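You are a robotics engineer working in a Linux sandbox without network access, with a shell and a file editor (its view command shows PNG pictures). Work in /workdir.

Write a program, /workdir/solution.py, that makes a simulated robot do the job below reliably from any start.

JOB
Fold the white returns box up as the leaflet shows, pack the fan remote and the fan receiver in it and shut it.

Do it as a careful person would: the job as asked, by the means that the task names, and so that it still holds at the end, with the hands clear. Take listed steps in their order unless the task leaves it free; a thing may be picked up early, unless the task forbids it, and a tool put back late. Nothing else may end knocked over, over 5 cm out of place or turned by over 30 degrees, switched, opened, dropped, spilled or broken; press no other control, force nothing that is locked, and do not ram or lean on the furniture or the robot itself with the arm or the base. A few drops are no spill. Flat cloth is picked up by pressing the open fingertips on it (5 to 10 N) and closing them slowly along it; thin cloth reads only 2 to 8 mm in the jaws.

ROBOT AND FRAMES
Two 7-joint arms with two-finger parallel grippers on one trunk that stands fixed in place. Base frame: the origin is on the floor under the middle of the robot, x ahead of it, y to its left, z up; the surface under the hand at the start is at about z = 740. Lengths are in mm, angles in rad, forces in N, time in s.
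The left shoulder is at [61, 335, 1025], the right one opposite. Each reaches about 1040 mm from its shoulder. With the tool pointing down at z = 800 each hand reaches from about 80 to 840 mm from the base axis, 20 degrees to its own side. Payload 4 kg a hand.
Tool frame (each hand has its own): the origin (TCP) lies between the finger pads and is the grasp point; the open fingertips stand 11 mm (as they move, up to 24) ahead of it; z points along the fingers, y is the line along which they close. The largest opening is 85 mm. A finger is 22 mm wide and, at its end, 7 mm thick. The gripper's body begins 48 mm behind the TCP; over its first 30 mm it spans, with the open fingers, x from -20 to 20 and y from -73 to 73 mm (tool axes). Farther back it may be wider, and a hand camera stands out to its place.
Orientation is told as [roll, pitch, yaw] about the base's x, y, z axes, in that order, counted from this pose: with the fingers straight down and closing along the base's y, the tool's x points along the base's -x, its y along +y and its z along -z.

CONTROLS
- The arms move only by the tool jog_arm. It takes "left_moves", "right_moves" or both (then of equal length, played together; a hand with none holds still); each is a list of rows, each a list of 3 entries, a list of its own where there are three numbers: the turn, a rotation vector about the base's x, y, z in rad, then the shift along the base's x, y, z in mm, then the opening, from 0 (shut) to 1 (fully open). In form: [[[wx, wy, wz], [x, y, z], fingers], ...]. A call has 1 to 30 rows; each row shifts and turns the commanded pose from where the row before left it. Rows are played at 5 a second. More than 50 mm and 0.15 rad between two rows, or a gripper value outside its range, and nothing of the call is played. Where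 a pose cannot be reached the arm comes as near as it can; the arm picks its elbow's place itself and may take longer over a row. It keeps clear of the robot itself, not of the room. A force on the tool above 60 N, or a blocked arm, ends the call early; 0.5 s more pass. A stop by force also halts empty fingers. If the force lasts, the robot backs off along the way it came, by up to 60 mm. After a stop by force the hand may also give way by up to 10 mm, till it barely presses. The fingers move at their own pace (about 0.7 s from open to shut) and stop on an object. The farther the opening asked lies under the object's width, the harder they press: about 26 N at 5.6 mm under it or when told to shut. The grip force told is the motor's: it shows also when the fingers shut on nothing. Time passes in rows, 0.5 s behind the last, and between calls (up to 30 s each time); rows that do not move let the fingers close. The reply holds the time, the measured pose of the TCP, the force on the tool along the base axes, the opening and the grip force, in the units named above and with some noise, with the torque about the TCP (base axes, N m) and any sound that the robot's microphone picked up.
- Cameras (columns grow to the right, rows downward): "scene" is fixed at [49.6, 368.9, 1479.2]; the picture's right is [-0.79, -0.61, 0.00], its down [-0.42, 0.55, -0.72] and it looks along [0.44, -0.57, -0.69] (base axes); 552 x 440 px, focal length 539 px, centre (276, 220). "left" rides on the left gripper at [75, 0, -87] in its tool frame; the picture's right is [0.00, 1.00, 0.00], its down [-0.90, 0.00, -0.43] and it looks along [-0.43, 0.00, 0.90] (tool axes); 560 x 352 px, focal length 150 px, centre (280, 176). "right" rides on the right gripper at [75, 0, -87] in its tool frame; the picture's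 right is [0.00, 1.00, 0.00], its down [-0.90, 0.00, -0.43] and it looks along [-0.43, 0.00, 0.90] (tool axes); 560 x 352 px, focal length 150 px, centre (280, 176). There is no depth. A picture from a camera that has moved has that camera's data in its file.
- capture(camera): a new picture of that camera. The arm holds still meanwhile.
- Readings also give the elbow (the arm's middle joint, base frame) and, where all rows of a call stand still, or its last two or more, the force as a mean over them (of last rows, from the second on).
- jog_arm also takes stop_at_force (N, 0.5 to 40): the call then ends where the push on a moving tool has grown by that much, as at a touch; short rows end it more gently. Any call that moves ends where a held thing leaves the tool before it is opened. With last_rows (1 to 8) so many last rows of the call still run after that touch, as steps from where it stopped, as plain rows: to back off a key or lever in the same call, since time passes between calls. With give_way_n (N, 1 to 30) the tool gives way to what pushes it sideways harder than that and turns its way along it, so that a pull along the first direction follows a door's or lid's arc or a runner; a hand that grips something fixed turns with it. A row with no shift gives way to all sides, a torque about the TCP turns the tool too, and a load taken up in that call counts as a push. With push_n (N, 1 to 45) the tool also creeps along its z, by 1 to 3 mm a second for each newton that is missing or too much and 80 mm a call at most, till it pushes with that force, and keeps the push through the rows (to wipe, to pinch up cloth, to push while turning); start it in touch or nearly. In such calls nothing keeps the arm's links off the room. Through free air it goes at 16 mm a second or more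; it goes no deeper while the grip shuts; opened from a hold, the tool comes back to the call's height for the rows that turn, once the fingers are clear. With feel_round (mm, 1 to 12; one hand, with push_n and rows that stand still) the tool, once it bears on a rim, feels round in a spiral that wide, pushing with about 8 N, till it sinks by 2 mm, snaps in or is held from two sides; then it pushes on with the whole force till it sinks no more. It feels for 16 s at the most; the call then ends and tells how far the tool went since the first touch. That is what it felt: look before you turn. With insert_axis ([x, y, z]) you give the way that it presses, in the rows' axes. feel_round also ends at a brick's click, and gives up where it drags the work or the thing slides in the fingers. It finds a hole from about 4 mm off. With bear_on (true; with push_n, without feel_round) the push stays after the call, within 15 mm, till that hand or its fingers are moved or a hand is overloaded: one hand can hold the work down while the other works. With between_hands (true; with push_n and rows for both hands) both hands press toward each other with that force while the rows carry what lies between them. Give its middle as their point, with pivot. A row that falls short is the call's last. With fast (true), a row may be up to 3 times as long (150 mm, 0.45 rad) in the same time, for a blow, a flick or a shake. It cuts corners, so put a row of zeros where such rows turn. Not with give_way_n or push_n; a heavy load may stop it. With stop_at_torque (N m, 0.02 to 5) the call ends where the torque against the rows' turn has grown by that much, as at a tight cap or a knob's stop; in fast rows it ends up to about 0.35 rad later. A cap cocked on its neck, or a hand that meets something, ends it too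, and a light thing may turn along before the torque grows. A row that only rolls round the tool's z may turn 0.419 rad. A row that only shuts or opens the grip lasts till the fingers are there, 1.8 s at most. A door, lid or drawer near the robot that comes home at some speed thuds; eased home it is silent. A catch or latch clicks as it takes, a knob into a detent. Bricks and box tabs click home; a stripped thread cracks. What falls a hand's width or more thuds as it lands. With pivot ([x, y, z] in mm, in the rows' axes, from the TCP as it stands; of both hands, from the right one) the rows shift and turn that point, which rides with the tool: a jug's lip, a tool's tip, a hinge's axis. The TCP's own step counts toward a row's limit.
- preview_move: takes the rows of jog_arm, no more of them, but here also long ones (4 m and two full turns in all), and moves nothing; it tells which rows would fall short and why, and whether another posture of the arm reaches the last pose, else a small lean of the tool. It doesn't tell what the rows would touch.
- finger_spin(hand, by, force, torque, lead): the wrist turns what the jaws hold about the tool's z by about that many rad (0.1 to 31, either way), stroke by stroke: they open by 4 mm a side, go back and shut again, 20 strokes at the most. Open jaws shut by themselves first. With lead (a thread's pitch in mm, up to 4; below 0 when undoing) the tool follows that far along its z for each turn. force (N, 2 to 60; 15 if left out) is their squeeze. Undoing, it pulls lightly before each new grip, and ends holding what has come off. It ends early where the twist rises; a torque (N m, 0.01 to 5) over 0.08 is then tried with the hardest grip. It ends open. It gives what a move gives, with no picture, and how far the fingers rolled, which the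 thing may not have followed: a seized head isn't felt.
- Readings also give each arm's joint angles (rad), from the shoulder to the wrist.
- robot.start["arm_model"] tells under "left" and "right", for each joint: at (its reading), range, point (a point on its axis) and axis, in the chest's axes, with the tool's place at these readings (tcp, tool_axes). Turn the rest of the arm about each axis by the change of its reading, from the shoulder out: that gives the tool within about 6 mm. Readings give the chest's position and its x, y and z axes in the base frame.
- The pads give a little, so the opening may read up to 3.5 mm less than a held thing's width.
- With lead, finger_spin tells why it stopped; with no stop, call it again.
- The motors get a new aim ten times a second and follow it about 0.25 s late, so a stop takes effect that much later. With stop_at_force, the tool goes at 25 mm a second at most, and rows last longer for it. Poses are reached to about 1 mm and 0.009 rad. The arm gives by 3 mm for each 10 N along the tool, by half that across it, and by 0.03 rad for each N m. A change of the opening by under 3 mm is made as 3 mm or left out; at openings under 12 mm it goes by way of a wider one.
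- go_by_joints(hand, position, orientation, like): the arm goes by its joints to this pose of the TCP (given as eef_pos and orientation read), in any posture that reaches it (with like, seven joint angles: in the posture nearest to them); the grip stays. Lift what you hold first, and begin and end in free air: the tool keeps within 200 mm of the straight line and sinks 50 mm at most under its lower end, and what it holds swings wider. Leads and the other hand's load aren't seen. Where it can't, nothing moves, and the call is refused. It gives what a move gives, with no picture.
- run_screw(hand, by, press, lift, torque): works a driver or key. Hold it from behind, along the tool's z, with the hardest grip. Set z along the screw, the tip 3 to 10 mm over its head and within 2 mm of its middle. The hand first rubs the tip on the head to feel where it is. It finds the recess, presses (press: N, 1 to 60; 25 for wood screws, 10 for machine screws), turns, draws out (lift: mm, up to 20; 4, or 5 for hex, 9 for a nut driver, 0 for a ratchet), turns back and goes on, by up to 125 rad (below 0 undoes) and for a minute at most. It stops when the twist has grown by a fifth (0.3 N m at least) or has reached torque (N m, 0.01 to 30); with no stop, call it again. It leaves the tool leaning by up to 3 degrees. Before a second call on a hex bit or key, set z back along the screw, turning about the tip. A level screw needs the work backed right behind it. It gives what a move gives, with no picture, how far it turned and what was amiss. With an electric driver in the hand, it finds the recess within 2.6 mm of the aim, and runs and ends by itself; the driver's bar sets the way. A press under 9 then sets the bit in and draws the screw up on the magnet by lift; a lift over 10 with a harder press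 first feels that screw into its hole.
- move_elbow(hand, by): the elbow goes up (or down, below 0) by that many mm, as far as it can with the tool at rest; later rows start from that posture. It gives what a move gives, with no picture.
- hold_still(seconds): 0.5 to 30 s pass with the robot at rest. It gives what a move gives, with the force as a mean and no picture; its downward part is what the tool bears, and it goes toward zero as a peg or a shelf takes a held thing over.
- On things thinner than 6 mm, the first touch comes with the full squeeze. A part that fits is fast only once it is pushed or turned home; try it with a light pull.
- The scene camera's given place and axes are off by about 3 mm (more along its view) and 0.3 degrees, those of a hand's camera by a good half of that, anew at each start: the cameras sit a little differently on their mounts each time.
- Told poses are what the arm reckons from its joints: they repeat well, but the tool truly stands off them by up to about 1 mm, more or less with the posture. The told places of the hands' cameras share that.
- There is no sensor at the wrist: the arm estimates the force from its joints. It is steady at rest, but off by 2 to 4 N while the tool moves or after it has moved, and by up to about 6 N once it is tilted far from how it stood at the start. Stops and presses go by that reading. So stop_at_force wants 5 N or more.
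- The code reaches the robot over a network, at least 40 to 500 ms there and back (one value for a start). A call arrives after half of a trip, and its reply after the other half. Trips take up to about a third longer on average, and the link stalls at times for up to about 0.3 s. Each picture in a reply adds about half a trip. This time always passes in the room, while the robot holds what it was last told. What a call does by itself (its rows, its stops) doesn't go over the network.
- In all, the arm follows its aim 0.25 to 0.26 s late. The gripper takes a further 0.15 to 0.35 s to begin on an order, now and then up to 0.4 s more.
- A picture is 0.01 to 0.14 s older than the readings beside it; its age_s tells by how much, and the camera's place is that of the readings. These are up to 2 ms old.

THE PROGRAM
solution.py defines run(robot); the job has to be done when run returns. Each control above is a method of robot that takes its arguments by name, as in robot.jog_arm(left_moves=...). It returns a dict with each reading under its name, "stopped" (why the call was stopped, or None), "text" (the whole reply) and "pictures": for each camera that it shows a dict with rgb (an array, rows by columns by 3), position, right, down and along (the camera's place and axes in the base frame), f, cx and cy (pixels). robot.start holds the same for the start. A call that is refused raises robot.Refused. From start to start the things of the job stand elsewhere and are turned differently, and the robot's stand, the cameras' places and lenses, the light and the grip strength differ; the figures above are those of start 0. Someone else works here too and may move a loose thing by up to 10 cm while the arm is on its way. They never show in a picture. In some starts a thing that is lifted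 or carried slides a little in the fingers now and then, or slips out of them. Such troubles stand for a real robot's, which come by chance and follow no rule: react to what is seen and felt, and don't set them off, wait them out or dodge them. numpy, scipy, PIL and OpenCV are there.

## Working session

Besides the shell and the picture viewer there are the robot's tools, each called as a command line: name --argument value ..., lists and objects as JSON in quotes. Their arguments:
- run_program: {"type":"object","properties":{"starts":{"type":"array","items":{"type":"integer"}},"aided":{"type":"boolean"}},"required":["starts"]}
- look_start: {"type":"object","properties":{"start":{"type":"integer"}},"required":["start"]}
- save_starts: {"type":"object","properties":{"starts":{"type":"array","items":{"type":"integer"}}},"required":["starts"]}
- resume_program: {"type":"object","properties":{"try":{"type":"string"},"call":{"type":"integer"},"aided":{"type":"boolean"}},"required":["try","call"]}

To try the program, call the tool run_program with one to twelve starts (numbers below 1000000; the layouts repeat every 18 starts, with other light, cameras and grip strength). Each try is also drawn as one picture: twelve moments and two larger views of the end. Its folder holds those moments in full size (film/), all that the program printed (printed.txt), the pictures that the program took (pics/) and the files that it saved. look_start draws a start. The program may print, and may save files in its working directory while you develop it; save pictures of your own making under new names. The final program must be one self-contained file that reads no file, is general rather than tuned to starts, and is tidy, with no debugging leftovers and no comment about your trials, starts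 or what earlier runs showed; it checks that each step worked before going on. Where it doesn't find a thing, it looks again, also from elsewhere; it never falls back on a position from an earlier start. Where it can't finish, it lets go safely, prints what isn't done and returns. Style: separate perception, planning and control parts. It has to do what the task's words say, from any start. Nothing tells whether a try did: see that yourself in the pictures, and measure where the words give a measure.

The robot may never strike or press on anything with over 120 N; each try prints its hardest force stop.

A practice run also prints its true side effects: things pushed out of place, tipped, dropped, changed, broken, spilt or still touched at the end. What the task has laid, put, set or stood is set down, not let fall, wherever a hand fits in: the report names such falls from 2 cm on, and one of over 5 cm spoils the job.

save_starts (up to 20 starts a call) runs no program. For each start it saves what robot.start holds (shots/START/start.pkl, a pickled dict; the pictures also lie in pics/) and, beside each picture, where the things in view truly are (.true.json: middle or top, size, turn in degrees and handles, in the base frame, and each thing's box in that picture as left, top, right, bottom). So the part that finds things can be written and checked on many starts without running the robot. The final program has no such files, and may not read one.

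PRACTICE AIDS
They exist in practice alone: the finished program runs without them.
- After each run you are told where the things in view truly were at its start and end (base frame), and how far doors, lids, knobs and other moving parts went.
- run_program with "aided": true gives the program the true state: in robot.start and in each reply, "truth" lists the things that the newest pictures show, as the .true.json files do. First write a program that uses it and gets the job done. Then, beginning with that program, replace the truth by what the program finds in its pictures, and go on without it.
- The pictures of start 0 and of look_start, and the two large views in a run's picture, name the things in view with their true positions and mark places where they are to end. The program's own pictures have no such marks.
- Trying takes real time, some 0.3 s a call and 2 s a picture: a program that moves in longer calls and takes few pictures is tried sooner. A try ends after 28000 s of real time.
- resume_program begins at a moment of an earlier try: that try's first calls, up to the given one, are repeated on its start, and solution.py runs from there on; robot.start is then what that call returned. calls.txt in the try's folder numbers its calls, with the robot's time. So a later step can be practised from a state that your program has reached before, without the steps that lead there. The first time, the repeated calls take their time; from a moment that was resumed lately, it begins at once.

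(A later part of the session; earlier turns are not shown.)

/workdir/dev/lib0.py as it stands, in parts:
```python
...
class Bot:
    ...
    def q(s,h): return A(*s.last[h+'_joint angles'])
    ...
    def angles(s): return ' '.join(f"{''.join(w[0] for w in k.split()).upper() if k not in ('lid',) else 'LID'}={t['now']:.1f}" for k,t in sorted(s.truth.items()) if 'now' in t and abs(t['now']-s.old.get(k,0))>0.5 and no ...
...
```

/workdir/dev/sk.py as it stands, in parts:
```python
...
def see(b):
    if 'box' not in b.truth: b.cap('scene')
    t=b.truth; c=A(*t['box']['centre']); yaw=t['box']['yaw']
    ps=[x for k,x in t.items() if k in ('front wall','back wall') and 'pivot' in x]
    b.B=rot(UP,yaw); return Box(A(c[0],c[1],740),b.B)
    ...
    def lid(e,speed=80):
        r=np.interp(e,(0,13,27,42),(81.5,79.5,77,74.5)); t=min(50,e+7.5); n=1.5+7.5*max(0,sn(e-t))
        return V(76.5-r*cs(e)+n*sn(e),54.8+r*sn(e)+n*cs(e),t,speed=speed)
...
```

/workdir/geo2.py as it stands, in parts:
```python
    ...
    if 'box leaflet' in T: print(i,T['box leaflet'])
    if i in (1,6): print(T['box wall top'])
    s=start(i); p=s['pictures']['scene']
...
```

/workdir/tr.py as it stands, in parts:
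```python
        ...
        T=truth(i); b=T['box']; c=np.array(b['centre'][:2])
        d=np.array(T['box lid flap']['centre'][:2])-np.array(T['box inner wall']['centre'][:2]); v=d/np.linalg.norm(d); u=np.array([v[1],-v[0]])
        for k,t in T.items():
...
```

View /workdir/v/m.png

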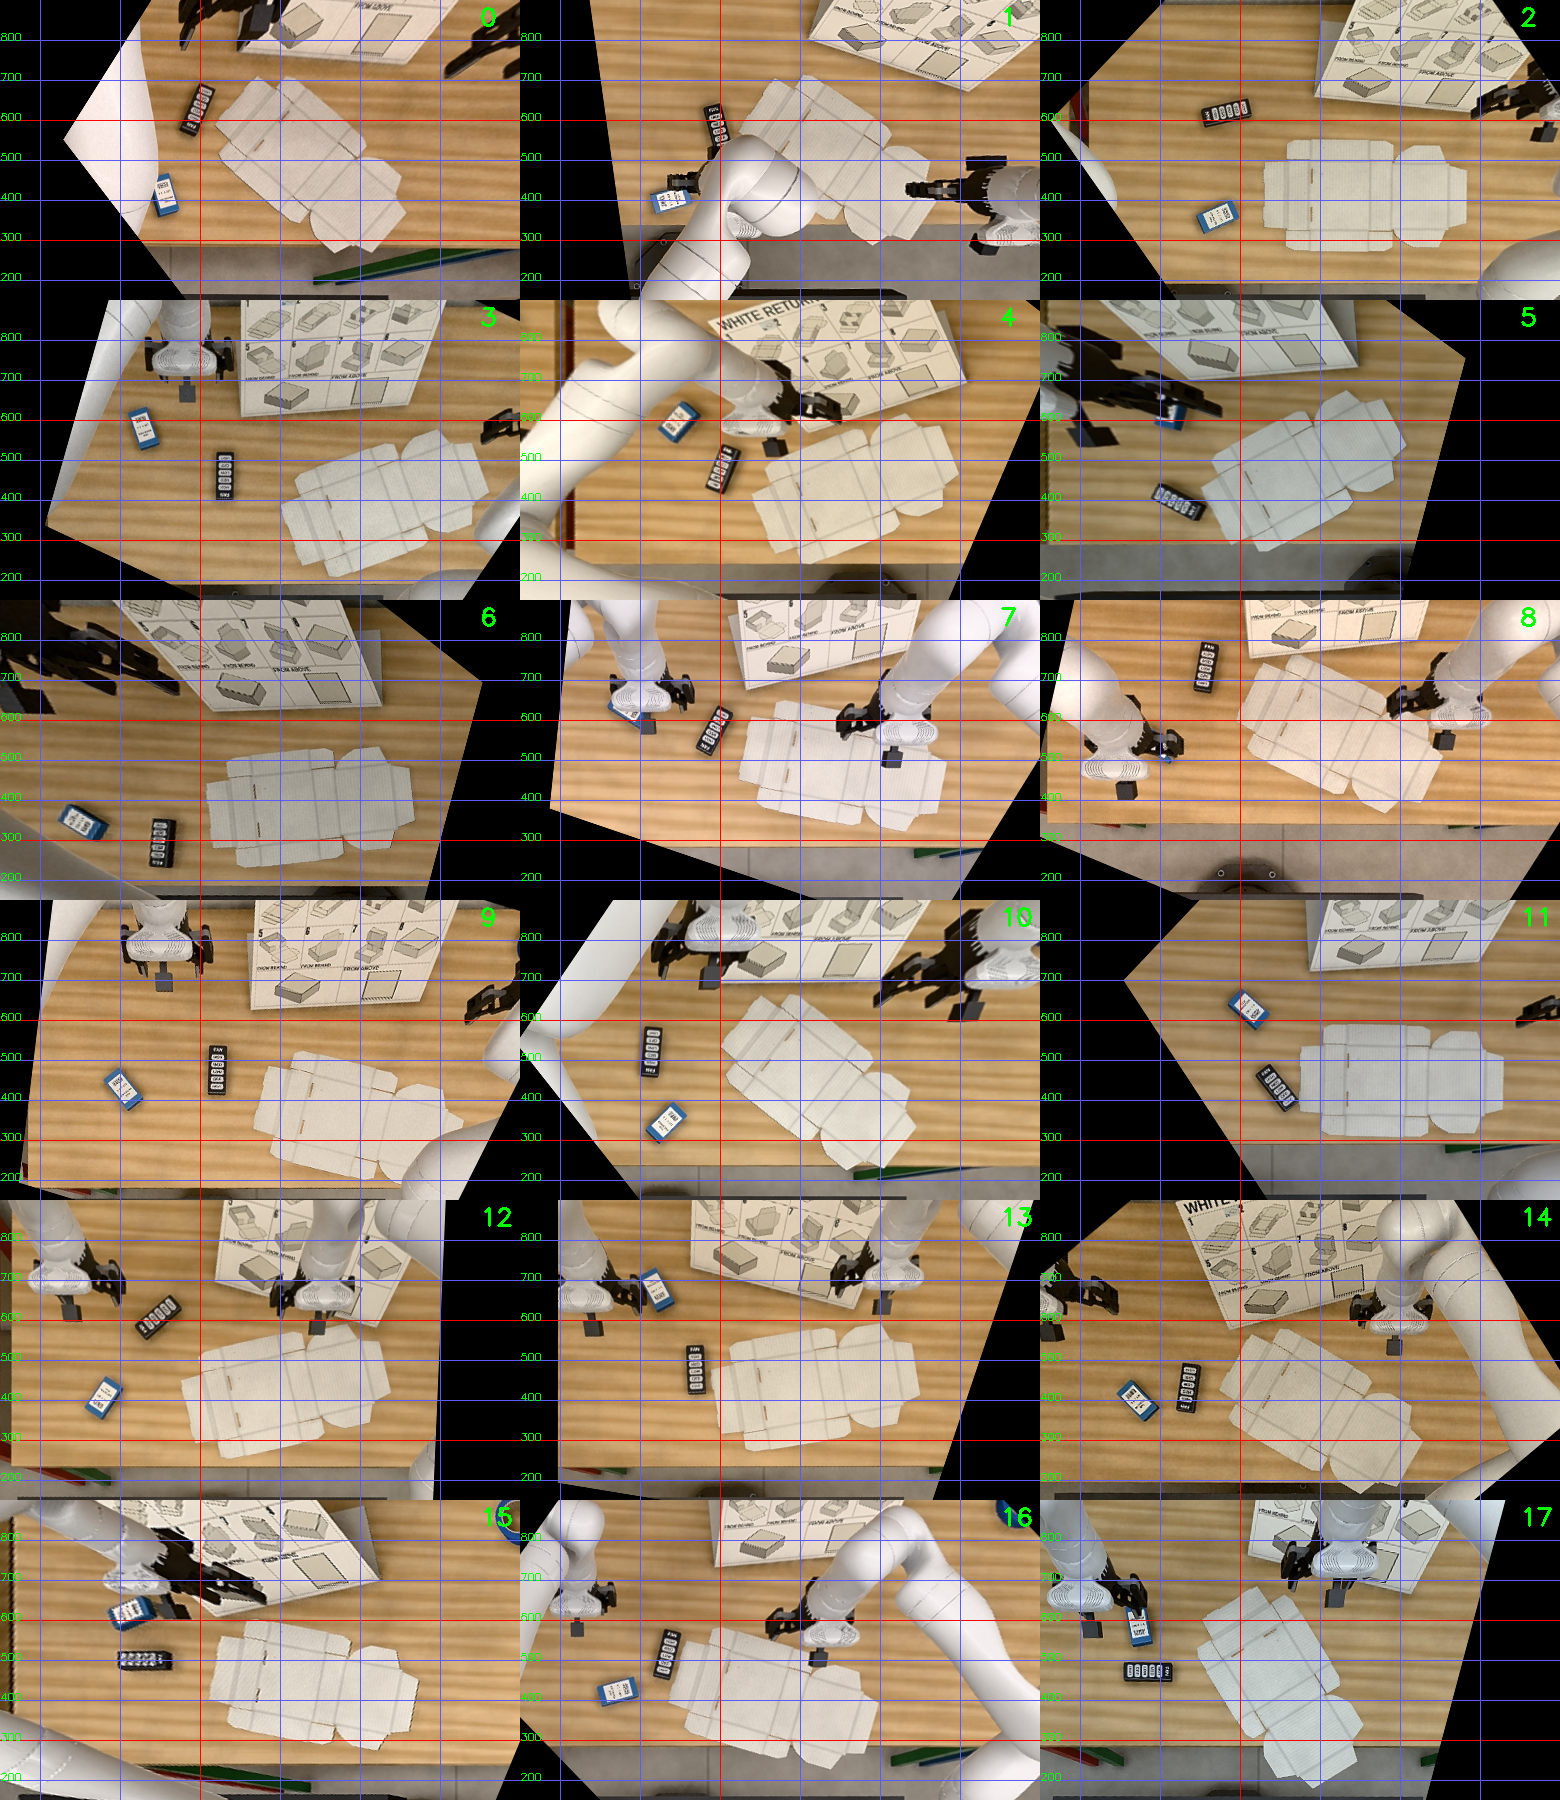

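```bash
mkdir -p /workdir/src && cd /workdir/src && cat > a_base.py <<'EOF'
"""Folds up the white returns box, packs the fan remote and the fan receiver, and shuts the box.

The file has five parts: geometry, perception, planning, control, and the job that joins them.
Lengths are in mm, angles in degrees, forces in N, speeds in mm/s.
"""
from dataclasses import dataclass, field, replace

import cv2
import numpy as np
from scipy.spatial.transform import Rotation


# ======================================================================================
# Geometry: the robot, the box and the things to pack
# ======================================================================================

def vec(*values):
    return np.array(values, float)


def unit(vector):
    return np.asarray(vector, float) / np.linalg.norm(vector)


def cos(degrees):
    return np.cos(np.radians(degrees))


def sin(degrees):
    return np.sin(np.radians(degrees))


def turn(axis, degrees):
    """The matrix of a turn about a unit axis."""
    return cv2.Rodrigues(np.radians(degrees) * np.asarray(axis, float))[0]


def wrap(degrees, period=360):
    return (degrees + period / 2) % period - period / 2


UP = vec(0, 0, 1)
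BENCH = 740.0
HANDS = ("left", "right")
OTHER = {"left": "right", "right": "left"}
SHOULDER = {"left": vec(60, 335, 1025), "right": vec(60, -335, 1025)}
WRIST_BEHIND_TCP = 310.0
FULL_OPENING = 85.0
FINGER_HALF_WIDTH = 11.0
TRAVEL_SPEED = 200.0


@dataclass(frozen=True)
class Pose:
    """A pose of the TCP, with the opening of the jaws and the speed on the way there."""
    position: np.ndarray
    axes: np.ndarray
    opening: float
    speed: float = TRAVEL_SPEED

    def moved(self, shift, speed=TRAVEL_SPEED):
        return replace(self, position=self.position + shift, speed=speed)

    def opened(self, opening):
        return replace(self, opening=opening)

    @property
    def wrist(self):
        return self.position - WRIST_BEHIND_TCP * self.axes[:, 2]

    @property
    def tip(self):
        return self.position + fingertip_lead(self.opening) * self.axes[:, 2]


def fingertip_lead(opening):
    """How far the fingertips stand ahead of the TCP; they swing on links of 57.5 mm."""
    return np.sqrt(57.5 ** 2 - (opening / 2 - 5.7) ** 2) - 33


@dataclass(frozen=True)
class Frame:
    """A place on the bench. For the box, u runs across it and v from the front wall to the lid."""
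    x: float
    y: float
    yaw: float

    @property
    def axes(self):
        return turn(UP, self.yaw)

    def point(self, local):
        return vec(self.x, self.y, BENCH) + np.asarray(local, float) @ self.axes.T

    def local(self, point):
        return (np.asarray(point, float) - vec(self.x, self.y, BENCH)) @ self.axes

    def moved(self, shift):
        return Frame(self.x + shift[0], self.y + shift[1], self.yaw)

    def pose(self, place, back, camera, opening=0.0, contact=(0, 0), speed=TRAVEL_SPEED):
        """The pose that brings a point of the fingertips to a place in this frame.

        back points from the fingers to the wrist, camera to the side that carries the camera,
        and contact is the point's offset from the middle of the fingertips along tool x and y.
        """
        z = -unit(back)
        x = unit(np.asarray(camera, float) - z * (z @ camera))
        axes = self.axes @ np.column_stack([x, np.cross(z, x), z])
        return Pose(self.point(place) - axes @ vec(*contact, fingertip_lead(opening)), axes, opening, speed)


def leaning(direction, degrees):
    """The upward direction, leant toward a level one."""
    return np.asarray(direction, float) * sin(degrees) + UP * cos(degrees)


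ROOM = Frame(0, 0, 0)

# The box is worked on with its lid to the robot's right, so u points at the robot.
AHEAD = vec(-1, 0, 0)
OWN_SIDE = {"left": vec(0, -1, 0), "right": vec(0, 1, 0)}
FLANKS = {"far": -1, "near": 1}
ENDS = {"back": 1, "front": -1}

HALF_CARD = 1.5
HALF_WIDTH, HALF_DEPTH, WALL = 86.5, 76.5, 53.3
EAR_CREASE = 73.2
WALL_TOP = 6.7
INNER_WALL = 52.5
LID_HALF_WIDTH, LID_DEPTH = 82.0, 143.2
TUCK = 44.2
FRONT_TOP = -HALF_DEPTH - WALL
LID_CREASE = HALF_DEPTH + WALL
FLAP_CREASE = LID_CREASE + LID_DEPTH


@dataclass(frozen=True)
class Panel:
    """A panel of the flat blank; it folds up about the line through crease, square to outward."""
    parent: str
    crease: tuple
    outward: tuple
    outline: list


def band(start, end, half_width, end_half_width=None):
    end_half_width = end_half_width or half_width
    return [(-half_width, start), (half_width, start), (end_half_width, end), (-end_half_width, end)]


def blank_panels():
    inner = FRONT_TOP - WALL_TOP
    panels = {
        "base": Panel("", (0, 0), (0, 1), band(-HALF_DEPTH, HALF_DEPTH, HALF_WIDTH)),
        "front wall": Panel("base", (0, -HALF_DEPTH), (0, -1), band(-HALF_DEPTH, FRONT_TOP, HALF_WIDTH)),
        "wall top": Panel("front wall", (0, FRONT_TOP), (0, -1), band(FRONT_TOP, inner, HALF_WIDTH)),
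        "inner wall": Panel("wall top", (0, inner), (0, -1), band(inner, inner - INNER_WALL, 83)),
        "back wall": Panel("base", (0, HALF_DEPTH), (0, 1), band(HALF_DEPTH, LID_CREASE, HALF_WIDTH)),
        "lid": Panel("back wall", (0, LID_CREASE), (0, 1), band(LID_CREASE, FLAP_CREASE, LID_HALF_WIDTH)),
        "flap": Panel("lid", (0, FLAP_CREASE), (0, 1), band(FLAP_CREASE, FLAP_CREASE + TUCK, 76, 66)),
    }
    rim = HALF_WIDTH + WALL
    side = [(HALF_WIDTH, -EAR_CREASE), (rim, -EAR_CREASE), (rim, EAR_CREASE), (HALF_WIDTH, EAR_CREASE)]
    ear = [(88.3, EAR_CREASE), (138.5, EAR_CREASE), (138.5, 118), (130.5, 132), (88.3, 132)]
    wing = [(82, 133), (95, 140), (113, 160), (126, 181), (126, 245), (82, 264)]
    for flank, su in FLANKS.items():
        panels[f"{flank} side"] = Panel("base", (su * HALF_WIDTH, 0), (su, 0), [(su * u, v) for u, v in side])
        panels[f"{flank} wing"] = Panel("lid", (su * LID_HALF_WIDTH, 0), (su, 0), [(su * u, v) for u, v in wing])
        for end, sv in ENDS.items():
            panels[f"{flank} {end} ear"] = Panel(f"{flank} side", (0, sv * EAR_CREASE), (0, sv),
                                                 [(su * u, sv * v) for u, v in ear])
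    return panels


PANELS = blank_panels()


@dataclass(frozen=True)
class Box:
    """Where the box is and how far each crease is folded.

    While the lid is pressed on the bench (lid_down), the back wall's crease tips the tray instead.
    """
    frame: Frame
    angles: dict = field(default_factory=lambda: dict.fromkeys(PANELS, 0.0))
    lid_down: bool = False

    def folded(self, angles):
        return replace(self, angles={**self.angles, **angles})

    def panels(self):
        """Each panel's corners (in the middle of the card) and its normal, in the base frame."""
        def fold(name, degrees):
            panel = PANELS[name]
            matrix = turn(np.cross((*panel.outward, 0), UP), degrees)
            crease = vec(*panel.crease, HALF_CARD)
            return matrix, crease - matrix @ crease

        placed = {"": fold("back wall", -self.angles["back wall"] if self.lid_down else 0)}
        shapes = {}
        for name, panel in PANELS.items():
            (outer, outer_shift), (own, own_shift) = placed[panel.parent], fold(name, self.angles[name])
            matrix, shift = placed[name] = outer @ own, outer @ own_shift + outer_shift
            corners = np.array([(u, v, HALF_CARD) for u, v in panel.outline]) @ matrix.T + shift
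            shapes[name] = self.frame.point(corners), self.frame.axes @ matrix[:, 2]
        return shapes

    def corners(self):
        return np.vstack([corners for corners, _ in self.panels().values()])


@dataclass(frozen=True)
class Item:
    """A thing to pack, with its place in the box and the u at which the jaws fit in beside it."""
    name: str
    length: float
    width: float
    height: float
    packed_at: tuple
    held_at: float

    def corners(self, frame, floor=0.0):
        """The corners of the item whose length runs along the frame's first axis."""
        return frame.point([(a * self.length / 2, b * self.width / 2, floor + c * self.height)
                            for a in (-1, 1) for b in (-1, 1) for c in (0, 1)])


RECEIVER = Item("fan receiver", 95, 50, 18, packed_at=(23, 40), held_at=2)
REMOTE = Item("fan remote", 120, 45, 17, packed_at=(-10, -14), held_at=-44)
ITEMS = (RECEIVER, REMOTE)


class StepFailed(Exception):
    """A step went wrong and may be tried again."""


class GaveUp(Exception):
    """A step went wrong too often."""


EOF
cat > c_plan.py <<'EOF'
# ======================================================================================
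# Planning
# ======================================================================================

WORK_X_RANGE = (400, 470)
WORK_Y = 10
LEAFLET_ROOM = 185
WRIST_REACH = (262, 715)


def work_frame(leaflet_x):
    """The place for folding: within reach of both hands, and with room for them before the leaflet."""
    return Frame(float(np.clip(leaflet_x - LEAFLET_ROOM, *WORK_X_RANGE)), WORK_Y, 180)


def is_near(frame, goal, distance, angle):
    return np.hypot(frame.x - goal.x, frame.y - goal.y) < distance and abs(wrap(frame.yaw - goal.yaw)) < angle


def slide_path(start, goal):
    """Places of the blank on its way: first it is turned and brought in line, then slid along the bench."""
    middle = (0, 55, 0)
    first, last = start.point(middle), goal.point(middle)
    corner = vec(last[0], first[1] + 0.2 * (last[1] - first[1]), BENCH)
    swing = wrap(goal.yaw - start.yaw)
    stations = [(first + t * (corner - first), start.yaw + t * swing) for t in np.linspace(0, 1, 5)]
    stations += [(corner + t * (last - corner), goal.yaw) for t in (0.5, 1)]
    return [Frame(*(point - turn(UP, yaw) @ middle)[:2], yaw) for point, yaw in stations]


def footprint(points):
    return cv2.convexHull(np.float32(points[:, :2]))


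def gap(outline, points):
    """The least distance from some points to a convex outline; below zero where one lies inside."""
    return min(-cv2.pointPolygonTest(outline, (float(x), float(y)), True) for x, y, *_ in points)


def clearance(points, others):
    return min(gap(footprint(points), others), gap(footprint(others), points))


def is_in_the_way(item, place, path):
    """Whether the blank would meet the item on its path, or the fingers would at the path's end."""
    corners = item.corners(place)
    blanks = [Box(frame).corners() for frame in path]
    swept = min(clearance(corners, np.vstack(pair)) for pair in zip(blanks, blanks[1:]))
    return swept < 12 or clearance(corners, blanks[-1]) < 32


def parking_place(item, place, others, work):
    """The nearest free place to the left of the work place."""
    spots = [Frame(work.x + dx, work.y + dy, 0) for dx in range(-40, 181, 20) for dy in (270, 300)]
    free = [spot for spot in spots
            if all(clearance(item.corners(spot), other.corners(at)) > 35 for other, at in others.items())]
    if not free:
        raise StepFailed(f"there is no room to put the {item.name} aside")
    return min(free, key=lambda spot: np.hypot(spot.x - place.x, spot.y - place.y))


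def reach_margin(hand, pose):
    distance = np.linalg.norm(pose.wrist - SHOULDER[hand])
    return min(distance - WRIST_REACH[0], WRIST_REACH[1] - distance)


def within_reach(hand, pose):
    """The pose, shifted toward the shoulder or away from it as far as the arm needs."""
    offset = pose.wrist - SHOULDER[hand]
    nearest, farthest = np.sqrt(np.maximum((np.array(WRIST_REACH) + (15, -15)) ** 2 - offset[2] ** 2, 0))
    level = np.linalg.norm(offset[:2])
    return pose.moved(vec(*offset[:2], 0) / level * (np.clip(level, nearest, farthest) - level))


def facing_ahead(place):
    """The same place of an item, with the first axis pointing away from the robot."""
    return replace(place, yaw=wrap(place.yaw, 180))


def grip_poses(item, start, goal, along, floors):
    """The poses that take the item at start and set it down at goal, along mm from its middle."""
    def grips(lean):
        return [facing_ahead(place).pose((along, 0, floor + 6 + FINGER_HALF_WIDTH * sin(abs(lean))),
                                         leaning((1, 0, 0), lean), (1, 0, 0), item.width - 8)
                for place, floor in zip((start, goal), floors)]

    def margin(lean):
        return min(reach_margin("left", pose.moved(UP * rise)) for pose in grips(lean) for rise in (0, 60))

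    leans = (0, -8, 8, -15, 15)
    return grips(next((lean for lean in leans if margin(lean) > 0), max(leans, key=margin)))


def packed_place(item, frame):
    return Frame(*frame.point((*item.packed_at, 0))[:2], frame.yaw)


def lies_inside(item, place, frame):
    """Whether the item lies on the box's floor, clear of where the wings and the flap come down."""
    u, v, _ = frame.local(item.corners(place)).T
    return np.abs(u).max() < 78 and -60 < v.min() and v.max() < 75


EOF
cat > d_ctrl.py <<'EOF'
# ======================================================================================
# Control: the arms
# ======================================================================================

ROWS_PER_SECOND, ROWS_PER_CALL, ROW_TURN = 5, 30, 0.145
TOOL_AT_REST = np.diag([-1.0, 1.0, -1.0])
NEWTONS_PER_MM = 2.3


class Arms:
    """Plays paths of poses and keeps track of what each hand was last told."""

    def __init__(self, robot):
        self.robot = robot
        self.reading = robot.start
        self.clicks = 0
        self.aim = {hand: self.measured(hand) for hand in HANDS}

    def measured(self, hand):
        axes = Rotation.from_euler("xyz", self.reading[f"{hand}_orientation"]).as_matrix() @ TOOL_AT_REST
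        return Pose(vec(*self.reading[f"{hand}_eef_pos"]), axes, min(self.reading[f"{hand}_width"], FULL_OPENING))

    def force(self, hand):
        return vec(*self.reading[f"{hand}_ft_force"])

    def take_up(self, hand):
        """Counts the next rows from where the hand really is, which takes out the arm's own error."""
        self.aim[hand] = self.measured(hand).opened(self.aim[hand].opening)

    def note(self, reply):
        self.reading = reply
        self.clicks += sum(line.count("click") for line in reply["text"].splitlines() if line.startswith("heard"))

    def wait(self, seconds):
        self.note(self.robot.hold_still(seconds=seconds))

    def rows(self, paths):
        """For each hand, the rows along its path and the pose after each. The hands keep in step."""
        played = {hand: [] for hand in paths}
        starts = {hand: self.aim[hand] for hand in paths}
        for index in range(max(map(len, paths.values()))):
            ends = {hand: path[min(index, len(path) - 1)] for hand, path in paths.items()}
            turns = {hand: Rotation.from_matrix(ends[hand].axes @ starts[hand].axes.T).as_rotvec() for hand in paths}
            shifts = {hand: ends[hand].position - starts[hand].position for hand in paths}
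            count = int(np.ceil(max(max(np.linalg.norm(shifts[hand]) * ROWS_PER_SECOND / ends[hand].speed,
                                        np.linalg.norm(turns[hand]) / ROW_TURN, 1) for hand in paths) - 1e-6))
            for hand, end in ends.items():
                row = [(turns[hand] / count).tolist(), (shifts[hand] / count).tolist(), end.opening / FULL_OPENING]
                for part in np.arange(1, count + 1) / count:
                    axes = Rotation.from_rotvec(turns[hand] * part).as_matrix() @ starts[hand].axes
                    played[hand].append((row, Pose(starts[hand].position + shifts[hand] * part, axes, end.opening)))
            starts = ends
        return played

    def move(self, paths, **options):
        """Plays a list of poses for each hand named in paths; fails if the hands don't get there."""
        played = self.rows(paths)
        for first in range(0, max(map(len, played.values())), ROWS_PER_CALL):
            part = {hand: rows[first:first + ROWS_PER_CALL] for hand, rows in played.items()}
            self.note(self.robot.jog_arm(**{f"{hand}_moves": [row for row, _ in rows] for hand, rows in part.items()},
                                         **options))
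            self.aim.update({hand: rows[-1][1] for hand, rows in part.items()})
            if self.reading["stopped"]:
                for hand in HANDS:
                    self.take_up(hand)
                raise StepFailed(self.reading["stopped"])
        for hand in paths:
            aim, real = self.aim[hand], self.measured(hand)
            off_turn = Rotation.from_matrix(aim.axes @ real.axes.T).magnitude()
            if np.linalg.norm(aim.position - real.position) > 35 or off_turn > 0.12:
                raise StepFailed(f"the {hand} hand did not get to its place")

    def way(self, hand, pose, height):
        """A path to a pose that crosses over with the fingertips no lower than height above the bench."""
        def raised(low):
            return low.moved(UP * max(0, BENCH + height - low.tip[2]))

        start, end = raised(self.aim[hand]), raised(pose)
        middle = replace(end, position=(start.position + end.position) / 2,
                         axes=Rotation.from_matrix([start.axes, end.axes]).mean().as_matrix())
        if start.axes[:, 0] @ end.axes[:, 0] < -0.2:
            middle = replace(middle, axes=ROOM.pose((0, 0, 0), UP, (1, 0, 0)).axes)
        return [start, middle, end, pose]

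    def go(self, poses, height=85):
        """Brings hands through free air to poses in free air."""
        self.move({hand: self.way(hand, pose, height) for hand, pose in poses.items()})
        for hand in poses:
            self.take_up(hand)

    def turn_cameras_ahead(self, poses):
        """Goes to upright poses with the cameras ahead, round the way that unwinds the last joint."""
        paths = {}
        for hand, pose in poses.items():
            start = self.aim[hand]
            swing = wrap(-np.degrees(np.arctan2(start.axes[1, 0], start.axes[0, 0])))
            wound = np.degrees(self.reading[f"{hand}_joint angles"][6])
            swing = min(swing - 360, swing, swing + 360, key=lambda s: abs(wound + LAST_JOINT_SENSE[hand] * s))
            middle = replace(pose, position=(start.position + pose.position) / 2, axes=turn(UP, swing / 2) @ start.axes)
            paths[hand] = [middle, pose]
        self.move(paths)

    def press(self, hand, force):
        """Goes on down, or eases off, till a hand that bears on something presses with this force."""
        for _ in range(3):
            missing = force - self.force(hand)[2]
            if abs(missing) < 3:
                break
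            self.move({hand: [self.aim[hand].moved(-UP * np.clip(0.9 * missing / NEWTONS_PER_MM, -14, 10), 30)]})

    def set_opening(self, hand, opening):
        self.move({hand: [self.aim[hand].opened(opening)] * 4})

    def lift(self, hands, height=130):
        """Takes hands straight up off the work, gently at first."""
        def path(aim):
            return [aim.moved(UP * 35, 70), aim.moved(UP * max(35, BENCH + height - aim.tip[2]))]

        self.move({hand: path(self.aim[hand]) for hand in hands})
        for hand in hands:
            self.take_up(hand)


LAST_JOINT_SENSE = {"left": -1, "right": -1}


# ======================================================================================
# Control: what the hands do with the card and the items
# ======================================================================================

def fingertip(frame, hand, place, lean, speed=TRAVEL_SPEED):
    """Shut jaws at a place, leaning to their own side to leave room for the other hand."""
    return frame.pose(place, leaning(OWN_SIDE[hand], lean), AHEAD, speed=speed)


class Section:
    """Poses of open jaws in the upright plane across a crease; the outer finger's pad does the work.

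    s runs outward from the crease and z upward from the bench.
    """

    def __init__(self, frame, crease, outward, camera, opening):
        self.frame, self.camera, self.opening = frame, camera, opening
        self.crease, self.outward = vec(*crease, 0), vec(*outward, 0)

    def at(self, s, z, speed=TRAVEL_SPEED, lean=4.5, opening=None):
        opening = self.opening if opening is None else opening
        side = np.sign(np.cross(-UP, self.camera) @ self.outward)
        return self.frame.pose(self.crease + s * self.outward + z * UP, leaning(self.outward, lean), self.camera,
                               opening, (0, side * opening / 2), speed)

    def arc(self, radius, angle, speed, lean=4.5):
        """The fingertip on the outer face of a panel that stands at this angle."""
        s = radius * cos(angle) + HALF_CARD * sin(angle)
        z = radius * sin(angle) + HALF_CARD * (1 - cos(angle)) + np.interp(angle, (150, 170), (0, 1.5))
        return self.at(s, z, speed, lean)

    def moved(self, shift):
        return Section(self.frame.moved(shift), self.crease[:2], self.outward[:2], self.camera, self.opening)


def slide_blank(arms, path):
    """Slides the flat blank along a path of frames under a fingertip of each hand."""
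    spots = {"left": -100, "right": 170}

    def tips(frames, z, speed):
        return {hand: [fingertip(frame, hand, (0, v, z), 10, speed) for frame in frames] for hand, v in spots.items()}

    arms.go({hand: poses[0] for hand, poses in tips(path[:1], 25, TRAVEL_SPEED).items()}, height=110)
    arms.move(tips(path[:1], -3, 50))
    arms.move(tips(path, -3, 100))
    arms.lift(HANDS, 100)


def pin_card(arms, hand, frame, v, lean):
    """Holds the card down on the bench with a fingertip."""
    arms.go({hand: fingertip(frame, hand, (0, v, 18), lean)}, height=100)
    arms.move({hand: [fingertip(frame, hand, (0, v, -13), lean, 50)]})
    if arms.force(hand)[2] < 15:
        raise StepFailed("the finger found nothing to hold down")


def pry_up(arms, hand, section, length, angles=(10, 22, 35, 48)):
    """Raises a flat panel by friction: the pad presses on its edge and carries it up a short arc.

    The other hand, which pins the card, leans against the push. Returns how far the card gave.
    """
    holder = OTHER[hand]
    pinned, before = arms.aim[holder], arms.measured(holder).position
    braced = pinned.moved(section.frame.axes @ section.outward * 4.5)
    radius = length - 12.5
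    arms.go({hand: section.at(length + 8, 10)}, height=80)
    arms.move({hand: [section.at(length + 7, -1, 40), section.at(radius, -1, 30)]
               + [section.at(radius * cos(a), radius * sin(a), 16) for a in angles],
               holder: [pinned, braced]})
    return pinned, before


def raise_and_fold(arms, hand, section, length, angle, dwell, flat):
    """Folds a panel over to an angle and holds it there, since it springs about half way back."""
    if flat:
        pinned, before = pry_up(arms, hand, section, length)
        arms.move({hand: [section.at(length + 6, 22, 60), section.at(length + 6, 2, 80)], OTHER[hand]: [pinned]})
        section = section.moved(1.15 * (arms.measured(OTHER[hand]).position - before))
    else:
        arms.go({hand: section.at(length + 8, 10)}, height=80)
        arms.move({hand: [section.at(length + 6, 2, 60)]})
    fold_over(arms, hand, section, length - 11, angle, dwell, lambda a: 4.5)


def fold_over(arms, hand, section, radius, angle, dwell, lean):
    arms.move({hand: [section.at(radius, 2 + 7.5 * sin(lean(0) - 4.5), 40, lean(0))]
               + [section.arc(radius, a, 35, lean(a)) for a in (15, 30, 45)]
               + [section.arc(radius, a, 60, lean(a)) for a in np.linspace(62, angle, 6)]})
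    if dwell:
        arms.wait(dwell)
    arms.move({hand: [section.arc(radius, a, 90, lean(a)) for a in np.linspace(angle, 90, 4)[1:]]
               + [section.at(30, radius, 90, lean(90)), section.at(30, 85, lean=lean(90))]})


def fold_side(arms, frame, su, dwell, flat):
    section = Section(frame, (su * HALF_WIDTH, 30), (su, 0), OWN_SIDE["right"], FULL_OPENING)
    raise_and_fold(arms, "right", section, WALL, 150, dwell, flat)


def fold_wing(arms, frame, su, dwell, flat):
    section = Section(frame, (su * LID_HALF_WIDTH, 226), (su, 0), OWN_SIDE["right"], FULL_OPENING)
    raise_and_fold(arms, "right", section, TUCK, 174, dwell, flat)


def fold_flap(arms, frame, angle):
    """Folds the flap, which already stands off the bench."""
    section = Section(frame, (0, FLAP_CREASE), (0, 1), AHEAD, 40)
    arms.go({"right": section.at(TUCK + 10, 12, lean=20)})
    arms.move({"right": [section.at(TUCK + 8, 4, 60, 20)]})
    fold_over(arms, "right", section, TUCK - 11, angle, 0, lambda a: np.interp(a, (0, 60, 130), (20, 10, 25)))


def fold_ear(arms, hand, frame, su, sv, dwell):
    """Sweeps an ear right round against its side, from where it springs back to a right angle.

    The finger pushes low down, where it turns the ear and not the side.
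    """
    def at(angle, z=13, speed=110):
        along = vec(-su * sin(angle), sv * cos(angle), 0)
        push = vec(-su * cos(angle), -sv * sin(angle), 0)
        standoff = HALF_CARD + 11 * abs(push[0]) + 10 * abs(push[1])
        back = vec(su * np.interp(angle, (0, 120), (0.1, 0)), sv * np.interp(angle, (-30, 90), (0.1, 0.32)), 1)
        return frame.pose(vec(su * 89, sv * EAR_CREASE, z) + 44 * along - standoff * push, back, AHEAD, speed=speed)

    arms.go({hand: at(-32, speed=TRAVEL_SPEED)})
    arms.move({hand: [at(a) for a in np.linspace(0, 178, 9)] + [at(178)]})
    if dwell:
        arms.wait(dwell)
    arms.move({hand: [at(a) for a in np.linspace(178, 60, 6)[1:]] + [at(60, 85, TRAVEL_SPEED)]})


def straighten_side(arms, frame, su, past, dwell):
    """Pushes a side that leans outward back to past mm beyond upright."""
    def at(u, z, speed):
        return frame.pose((su * u, -45, z), leaning(OWN_SIDE["left"], 15), AHEAD, 0, (FINGER_HALF_WIDTH * su, 0), speed)

    arms.go({"left": at(122, 36, TRAVEL_SPEED)})
    arms.move({"left": [at(HALF_WIDTH + HALF_CARD - past, 36, 70)]})
    if dwell:
        arms.wait(dwell)
    arms.move({"left": [at(110, 36, 100), at(110, 85, TRAVEL_SPEED)]})


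def raise_front_wall(arms, frame):
    """Pries up the inner wall, raises the front wall by it and starts the roll over the ears."""
    edge = Section(frame, (0, FRONT_TOP - WALL_TOP / 2), (0, -1), AHEAD, 50)
    wall = Section(frame, (0, -HALF_DEPTH), (0, -1), AHEAD, 50)

    def over_top(angle, speed):
        return wall.at(-3.5 - 35 * sin(angle), 56 + 35 * cos(angle), speed, 25)

    pinned, _ = pry_up(arms, "left", edge, INNER_WALL + WALL_TOP / 2, (10, 22, 35, 48, 60))
    arms.move({"left": [wall.at(87 * cos(a), 87 * sin(a), 60, lean) for a, lean in ((38, 12), (52, 20), (68, 25), (85, 25))],
               "right": [pinned]})
    arms.move({"left": [over_top(a, 60) for a in (20, 45, 70, 95, 120)]})
    arms.move({"left": [over_top(a, 90) for a in (90, 60, 30)] + [wall.at(54, 105, 120, 25), wall.at(100, 105, lean=25)]})


def roll_inner_wall(arms, frame):
    """One finger stands the front wall up while the other rolls the inner wall down behind it."""
    wall = Section(frame, (0, -HALF_DEPTH), (0, -1), AHEAD, 60)
    arms.go({"left": wall.at(118, 34, lean=35)}, height=80)
    arms.move({"left": [wall.at(64, 34, 80, 35), wall.at(HALF_CARD, 32, 60, 35)]})
    for z, lean, opening in ((28, 24, 52), (23, 12, 43), (18, 0, 34), (16, 0, 24)):
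        arms.move({"left": [wall.at(HALF_CARD, z, 60, lean, opening)]})


def lock_front_wall(arms, frame):
    """With the jaws astride the rolled wall, presses its tabs into their slots.

    The hand leans so that its palm bears on the wall's top. Shutting the jaws brings the tabs
    over the slots; opening them under the load lets the tabs go in.
    """
    def astride(z, opening, speed=30):
        return frame.pose((-35, -EAR_CREASE, z), leaning(-AHEAD, 42), AHEAD, opening, speed=speed)

    arms.move({"left": [frame.pose((0, -EAR_CREASE, 20), UP, AHEAD, 20), astride(18, 20, TRAVEL_SPEED), astride(-4, 20)]})
    arms.press("left", 45)
    arms.wait(2)
    clicks = arms.clicks
    for _ in range(3):
        arms.press("left", 18)
        arms.set_opening("left", 0)
        arms.press("left", 49)
        arms.set_opening("left", 16)
        if arms.clicks > clicks:
            break
    arms.wait(2)
    arms.move({"left": [astride(20, 16), *[astride(20, 30)] * 3, astride(95, 30, 100)]})


def raise_back_wall(arms, frame):
    """Gets a finger under the flap, stands the back wall up by the lid, and lays the lid back."""
    edge = Section(frame, (0, FLAP_CREASE), (0, 1), AHEAD, 60)
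    wall = Section(frame, (0, HALF_DEPTH), (0, 1), AHEAD, 60)
    way_up = [(200, 9, 40), (193, 20, 40), (187, 36, 35), (183, 52, 30), (180, 68, 20), (180, 82, 15), (180, 98, 15)]
    way_down = [(180, 82, 15), (182, 68, 20), (186, 52, 25), (192, 36, 35), (200, 22, 45), (205, 10, 55),
                (290, 15, 55), (320, 25, 35)]

    def swing(stations, speed):
        return [wall.at(r * cos(a), HALF_CARD + r * sin(a), speed, lean) for r, a, lean in stations]

    pinned, _ = pry_up(arms, "right", edge, TUCK)
    arms.move({"right": [edge.at(52, 24, 80), edge.at(52, 7, 120, 40), edge.at(8, 7, 60, 40)], "left": [pinned]})
    arms.move({"right": swing(way_up[:2], 80) + swing(way_up[2:], 120)})
    arms.move({"right": swing(way_down, 120)})


class Closing:
    """Shuts the lid: the right hand brings it over, the left hand tucks the flap in.

    The right jaws are open: one finger bears on the lid while the other backs the box.
    """
    TUCK_RISE = 27

    def __init__(self, arms, frame):
        self.arms, self.frame = arms, frame

    def right(self, v, z, lean, opening=FULL_OPENING, speed=120):
        return self.frame.pose((0, v, z), leaning(OWN_SIDE["right"], lean), AHEAD, opening, (0, -opening / 2), speed)

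    def left(self, v, z, speed=120):
        side = OWN_SIDE["left"]
        return self.frame.pose((0, v, z), leaning(side, 18), side, 0, (-FINGER_HALF_WIDTH, 0), speed)

    def behind_wall(self, radius, angle, opening=FULL_OPENING):
        return self.right(HALF_DEPTH + radius * cos(angle) + 7 * sin(angle),
                          HALF_CARD + radius * sin(angle) - 7 * cos(angle), 47, opening)

    @staticmethod
    def lid_point(distance, rise, standoff=0.0):
        """v and z of a point on the lid when that stands rise degrees above level."""
        return vec(HALF_DEPTH - distance * cos(rise) + standoff * sin(rise),
                   HALF_CARD + WALL + distance * sin(rise) + standoff * cos(rise))

    def on_lid(self, rise, speed=80):
        distance = np.interp(rise, (0, 13, 27, 42), (81.5, 79.5, 77, 74.5))
        lean = min(50, rise + 7.5)
        return self.right(*self.lid_point(distance, rise, HALF_CARD + 7.5 * max(0, sin(rise - lean))), lean, speed=speed)

    def on_flap(self, rise, angle, distance=32, speed=50):
        slope = angle - rise
        offset = vec(-distance * cos(slope) - HALF_CARD * sin(slope), -distance * sin(slope) + HALF_CARD * cos(slope))
        return self.left(*(self.lid_point(LID_DEPTH, rise) + offset), speed)

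    def bring_over(self):
        self.arms.go({"left": self.left(-95, 30), "right": self.right(315, 32, 45, 30)}, height=130)
        self.arms.move({"left": [self.left(-79, 30, 60)],
                        "right": [self.right(258, 32, 45, 30), self.behind_wall(180, 17, 30),
                                  self.behind_wall(175, 28, 30), self.behind_wall(165, 42), self.behind_wall(150, 58)]})
        self.arms.move({"right": [self.behind_wall(138, 75), *map(self.on_lid, (90, 70, 55))]})
        self.arms.move({"left": [self.left(-130, 35), self.left(-130, 140)], "right": [self.on_lid(50), self.on_lid(42)]})

    def tuck_flap(self):
        rise = self.TUCK_RISE
        self.arms.move({"right": [self.on_lid(35), self.on_lid(rise)]})
        self.arms.move({"left": [self.on_flap(rise, 15, 36, 120)] + [self.on_flap(rise, a) for a in (45, 65, 80, 95, 114)]})
        self.arms.move({"left": [self.on_flap(20, 112), self.left(-62, 64, 40)],
                        "right": [self.on_lid(20, 40), self.on_lid(13, 40)]})
        self.arms.move({"left": [self.left(-105, 68), self.left(-130, 140)]})

    def press_shut(self, dwell):
        self.arms.move({"right": [self.on_lid(6, 40), self.on_lid(-0.5, 40)]})
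        self.arms.wait(dwell)

    def let_go(self):
        aim = self.arms.aim["right"]
        self.arms.move({"right": [aim.moved(self.frame.axes @ shift, speed) for shift, speed in
                                  (((0, 8, 15), 30), ((0, 60, 60), 60), ((0, 130, 130), TRAVEL_SPEED))]})


def pick_up(arms, item, grip, room):
    """Takes the item, with the jaws opened by room mm more than its width on the way down."""
    wide = grip.opened(item.width + room)
    arms.go({"left": wide.moved(UP * 22)}, height=80)
    arms.move({"left": [wide.moved(0, 25)]}, stop_at_force=10)
    arms.set_opening("left", grip.opening)
    check_held(arms, item)


def check_held(arms, item):
    if abs(arms.measured("left").opening - item.width) > 4:
        raise StepFailed(f"the {item.name} is not in the jaws")


def set_down(arms, item, place, height):
    """Carries the held item over at this height and sets it down."""
    arms.move({"left": [arms.aim["left"].moved(UP * 15, 70)]})
    arms.go({"left": place.moved(UP * 14, 100)}, height)
    check_held(arms, item)
    arms.move({"left": [place.moved(0, 30)]})
    arms.set_opening("left", item.width + 6)
    arms.lift(["left"], 90)


EOF
cat > e_job.py <<'EOF'
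# ======================================================================================
# The job
# ======================================================================================

ATTEMPTS = 4
SIDES = [f"{flank} side" for flank in FLANKS]
WINGS = [f"{flank} wing" for flank in FLANKS]
SHUT = dict.fromkeys(set(PANELS) - {"base"}, 90.0)


class Job:
    """The steps of the job. Each one looks, acts, and looks again to see that it worked."""

    def __init__(self, robot):
        self.arms = Arms(robot)
        self.box = None
        self.work = None
        self.places = {}
        self.pinned = None

    def steps(self):
        return [
            ("find the blank, the leaflet and the things to pack", self.survey),
            ("lay the blank ready", self.lay_ready),
            *[(f"fold up the {flank} side", self.side, flank) for flank in FLANKS],
            *[(f"fold in the {flank} {end} ear", self.ear, flank, end) for end in ENDS for flank in FLANKS],
            *[(f"stand the {flank} side upright", self.upright, flank) for flank in FLANKS],
            ("fold up the front wall", self.front_wall),
            ("roll the inner wall over and lock it", self.inner_wall),
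            ("fold up the back wall", self.back_wall),
            *[(f"fold in the {flank} wing", self.wing, flank) for flank in FLANKS],
            ("fold in the flap", self.flap),
            *[(f"pack the {item.name}", self.pack, item) for item in ITEMS],
            ("shut the lid", self.shut),
        ]

    def carry_out(self, step, *arguments):
        """Runs a step till it reports success. After a mishap the hands first get clear of the work."""
        reason = "it did not come out right"
        for attempt in range(ATTEMPTS):
            try:
                if step(attempt, *arguments):
                    return
            except StepFailed as failure:
                reason = str(failure)
                self.let_go()
        raise GaveUp(reason)

    def let_go(self):
        self.pinned = None
        self.arms.lift(HANDS, 150)

    # ---------------------------------------------------------------- looking

    def view(self, hand):
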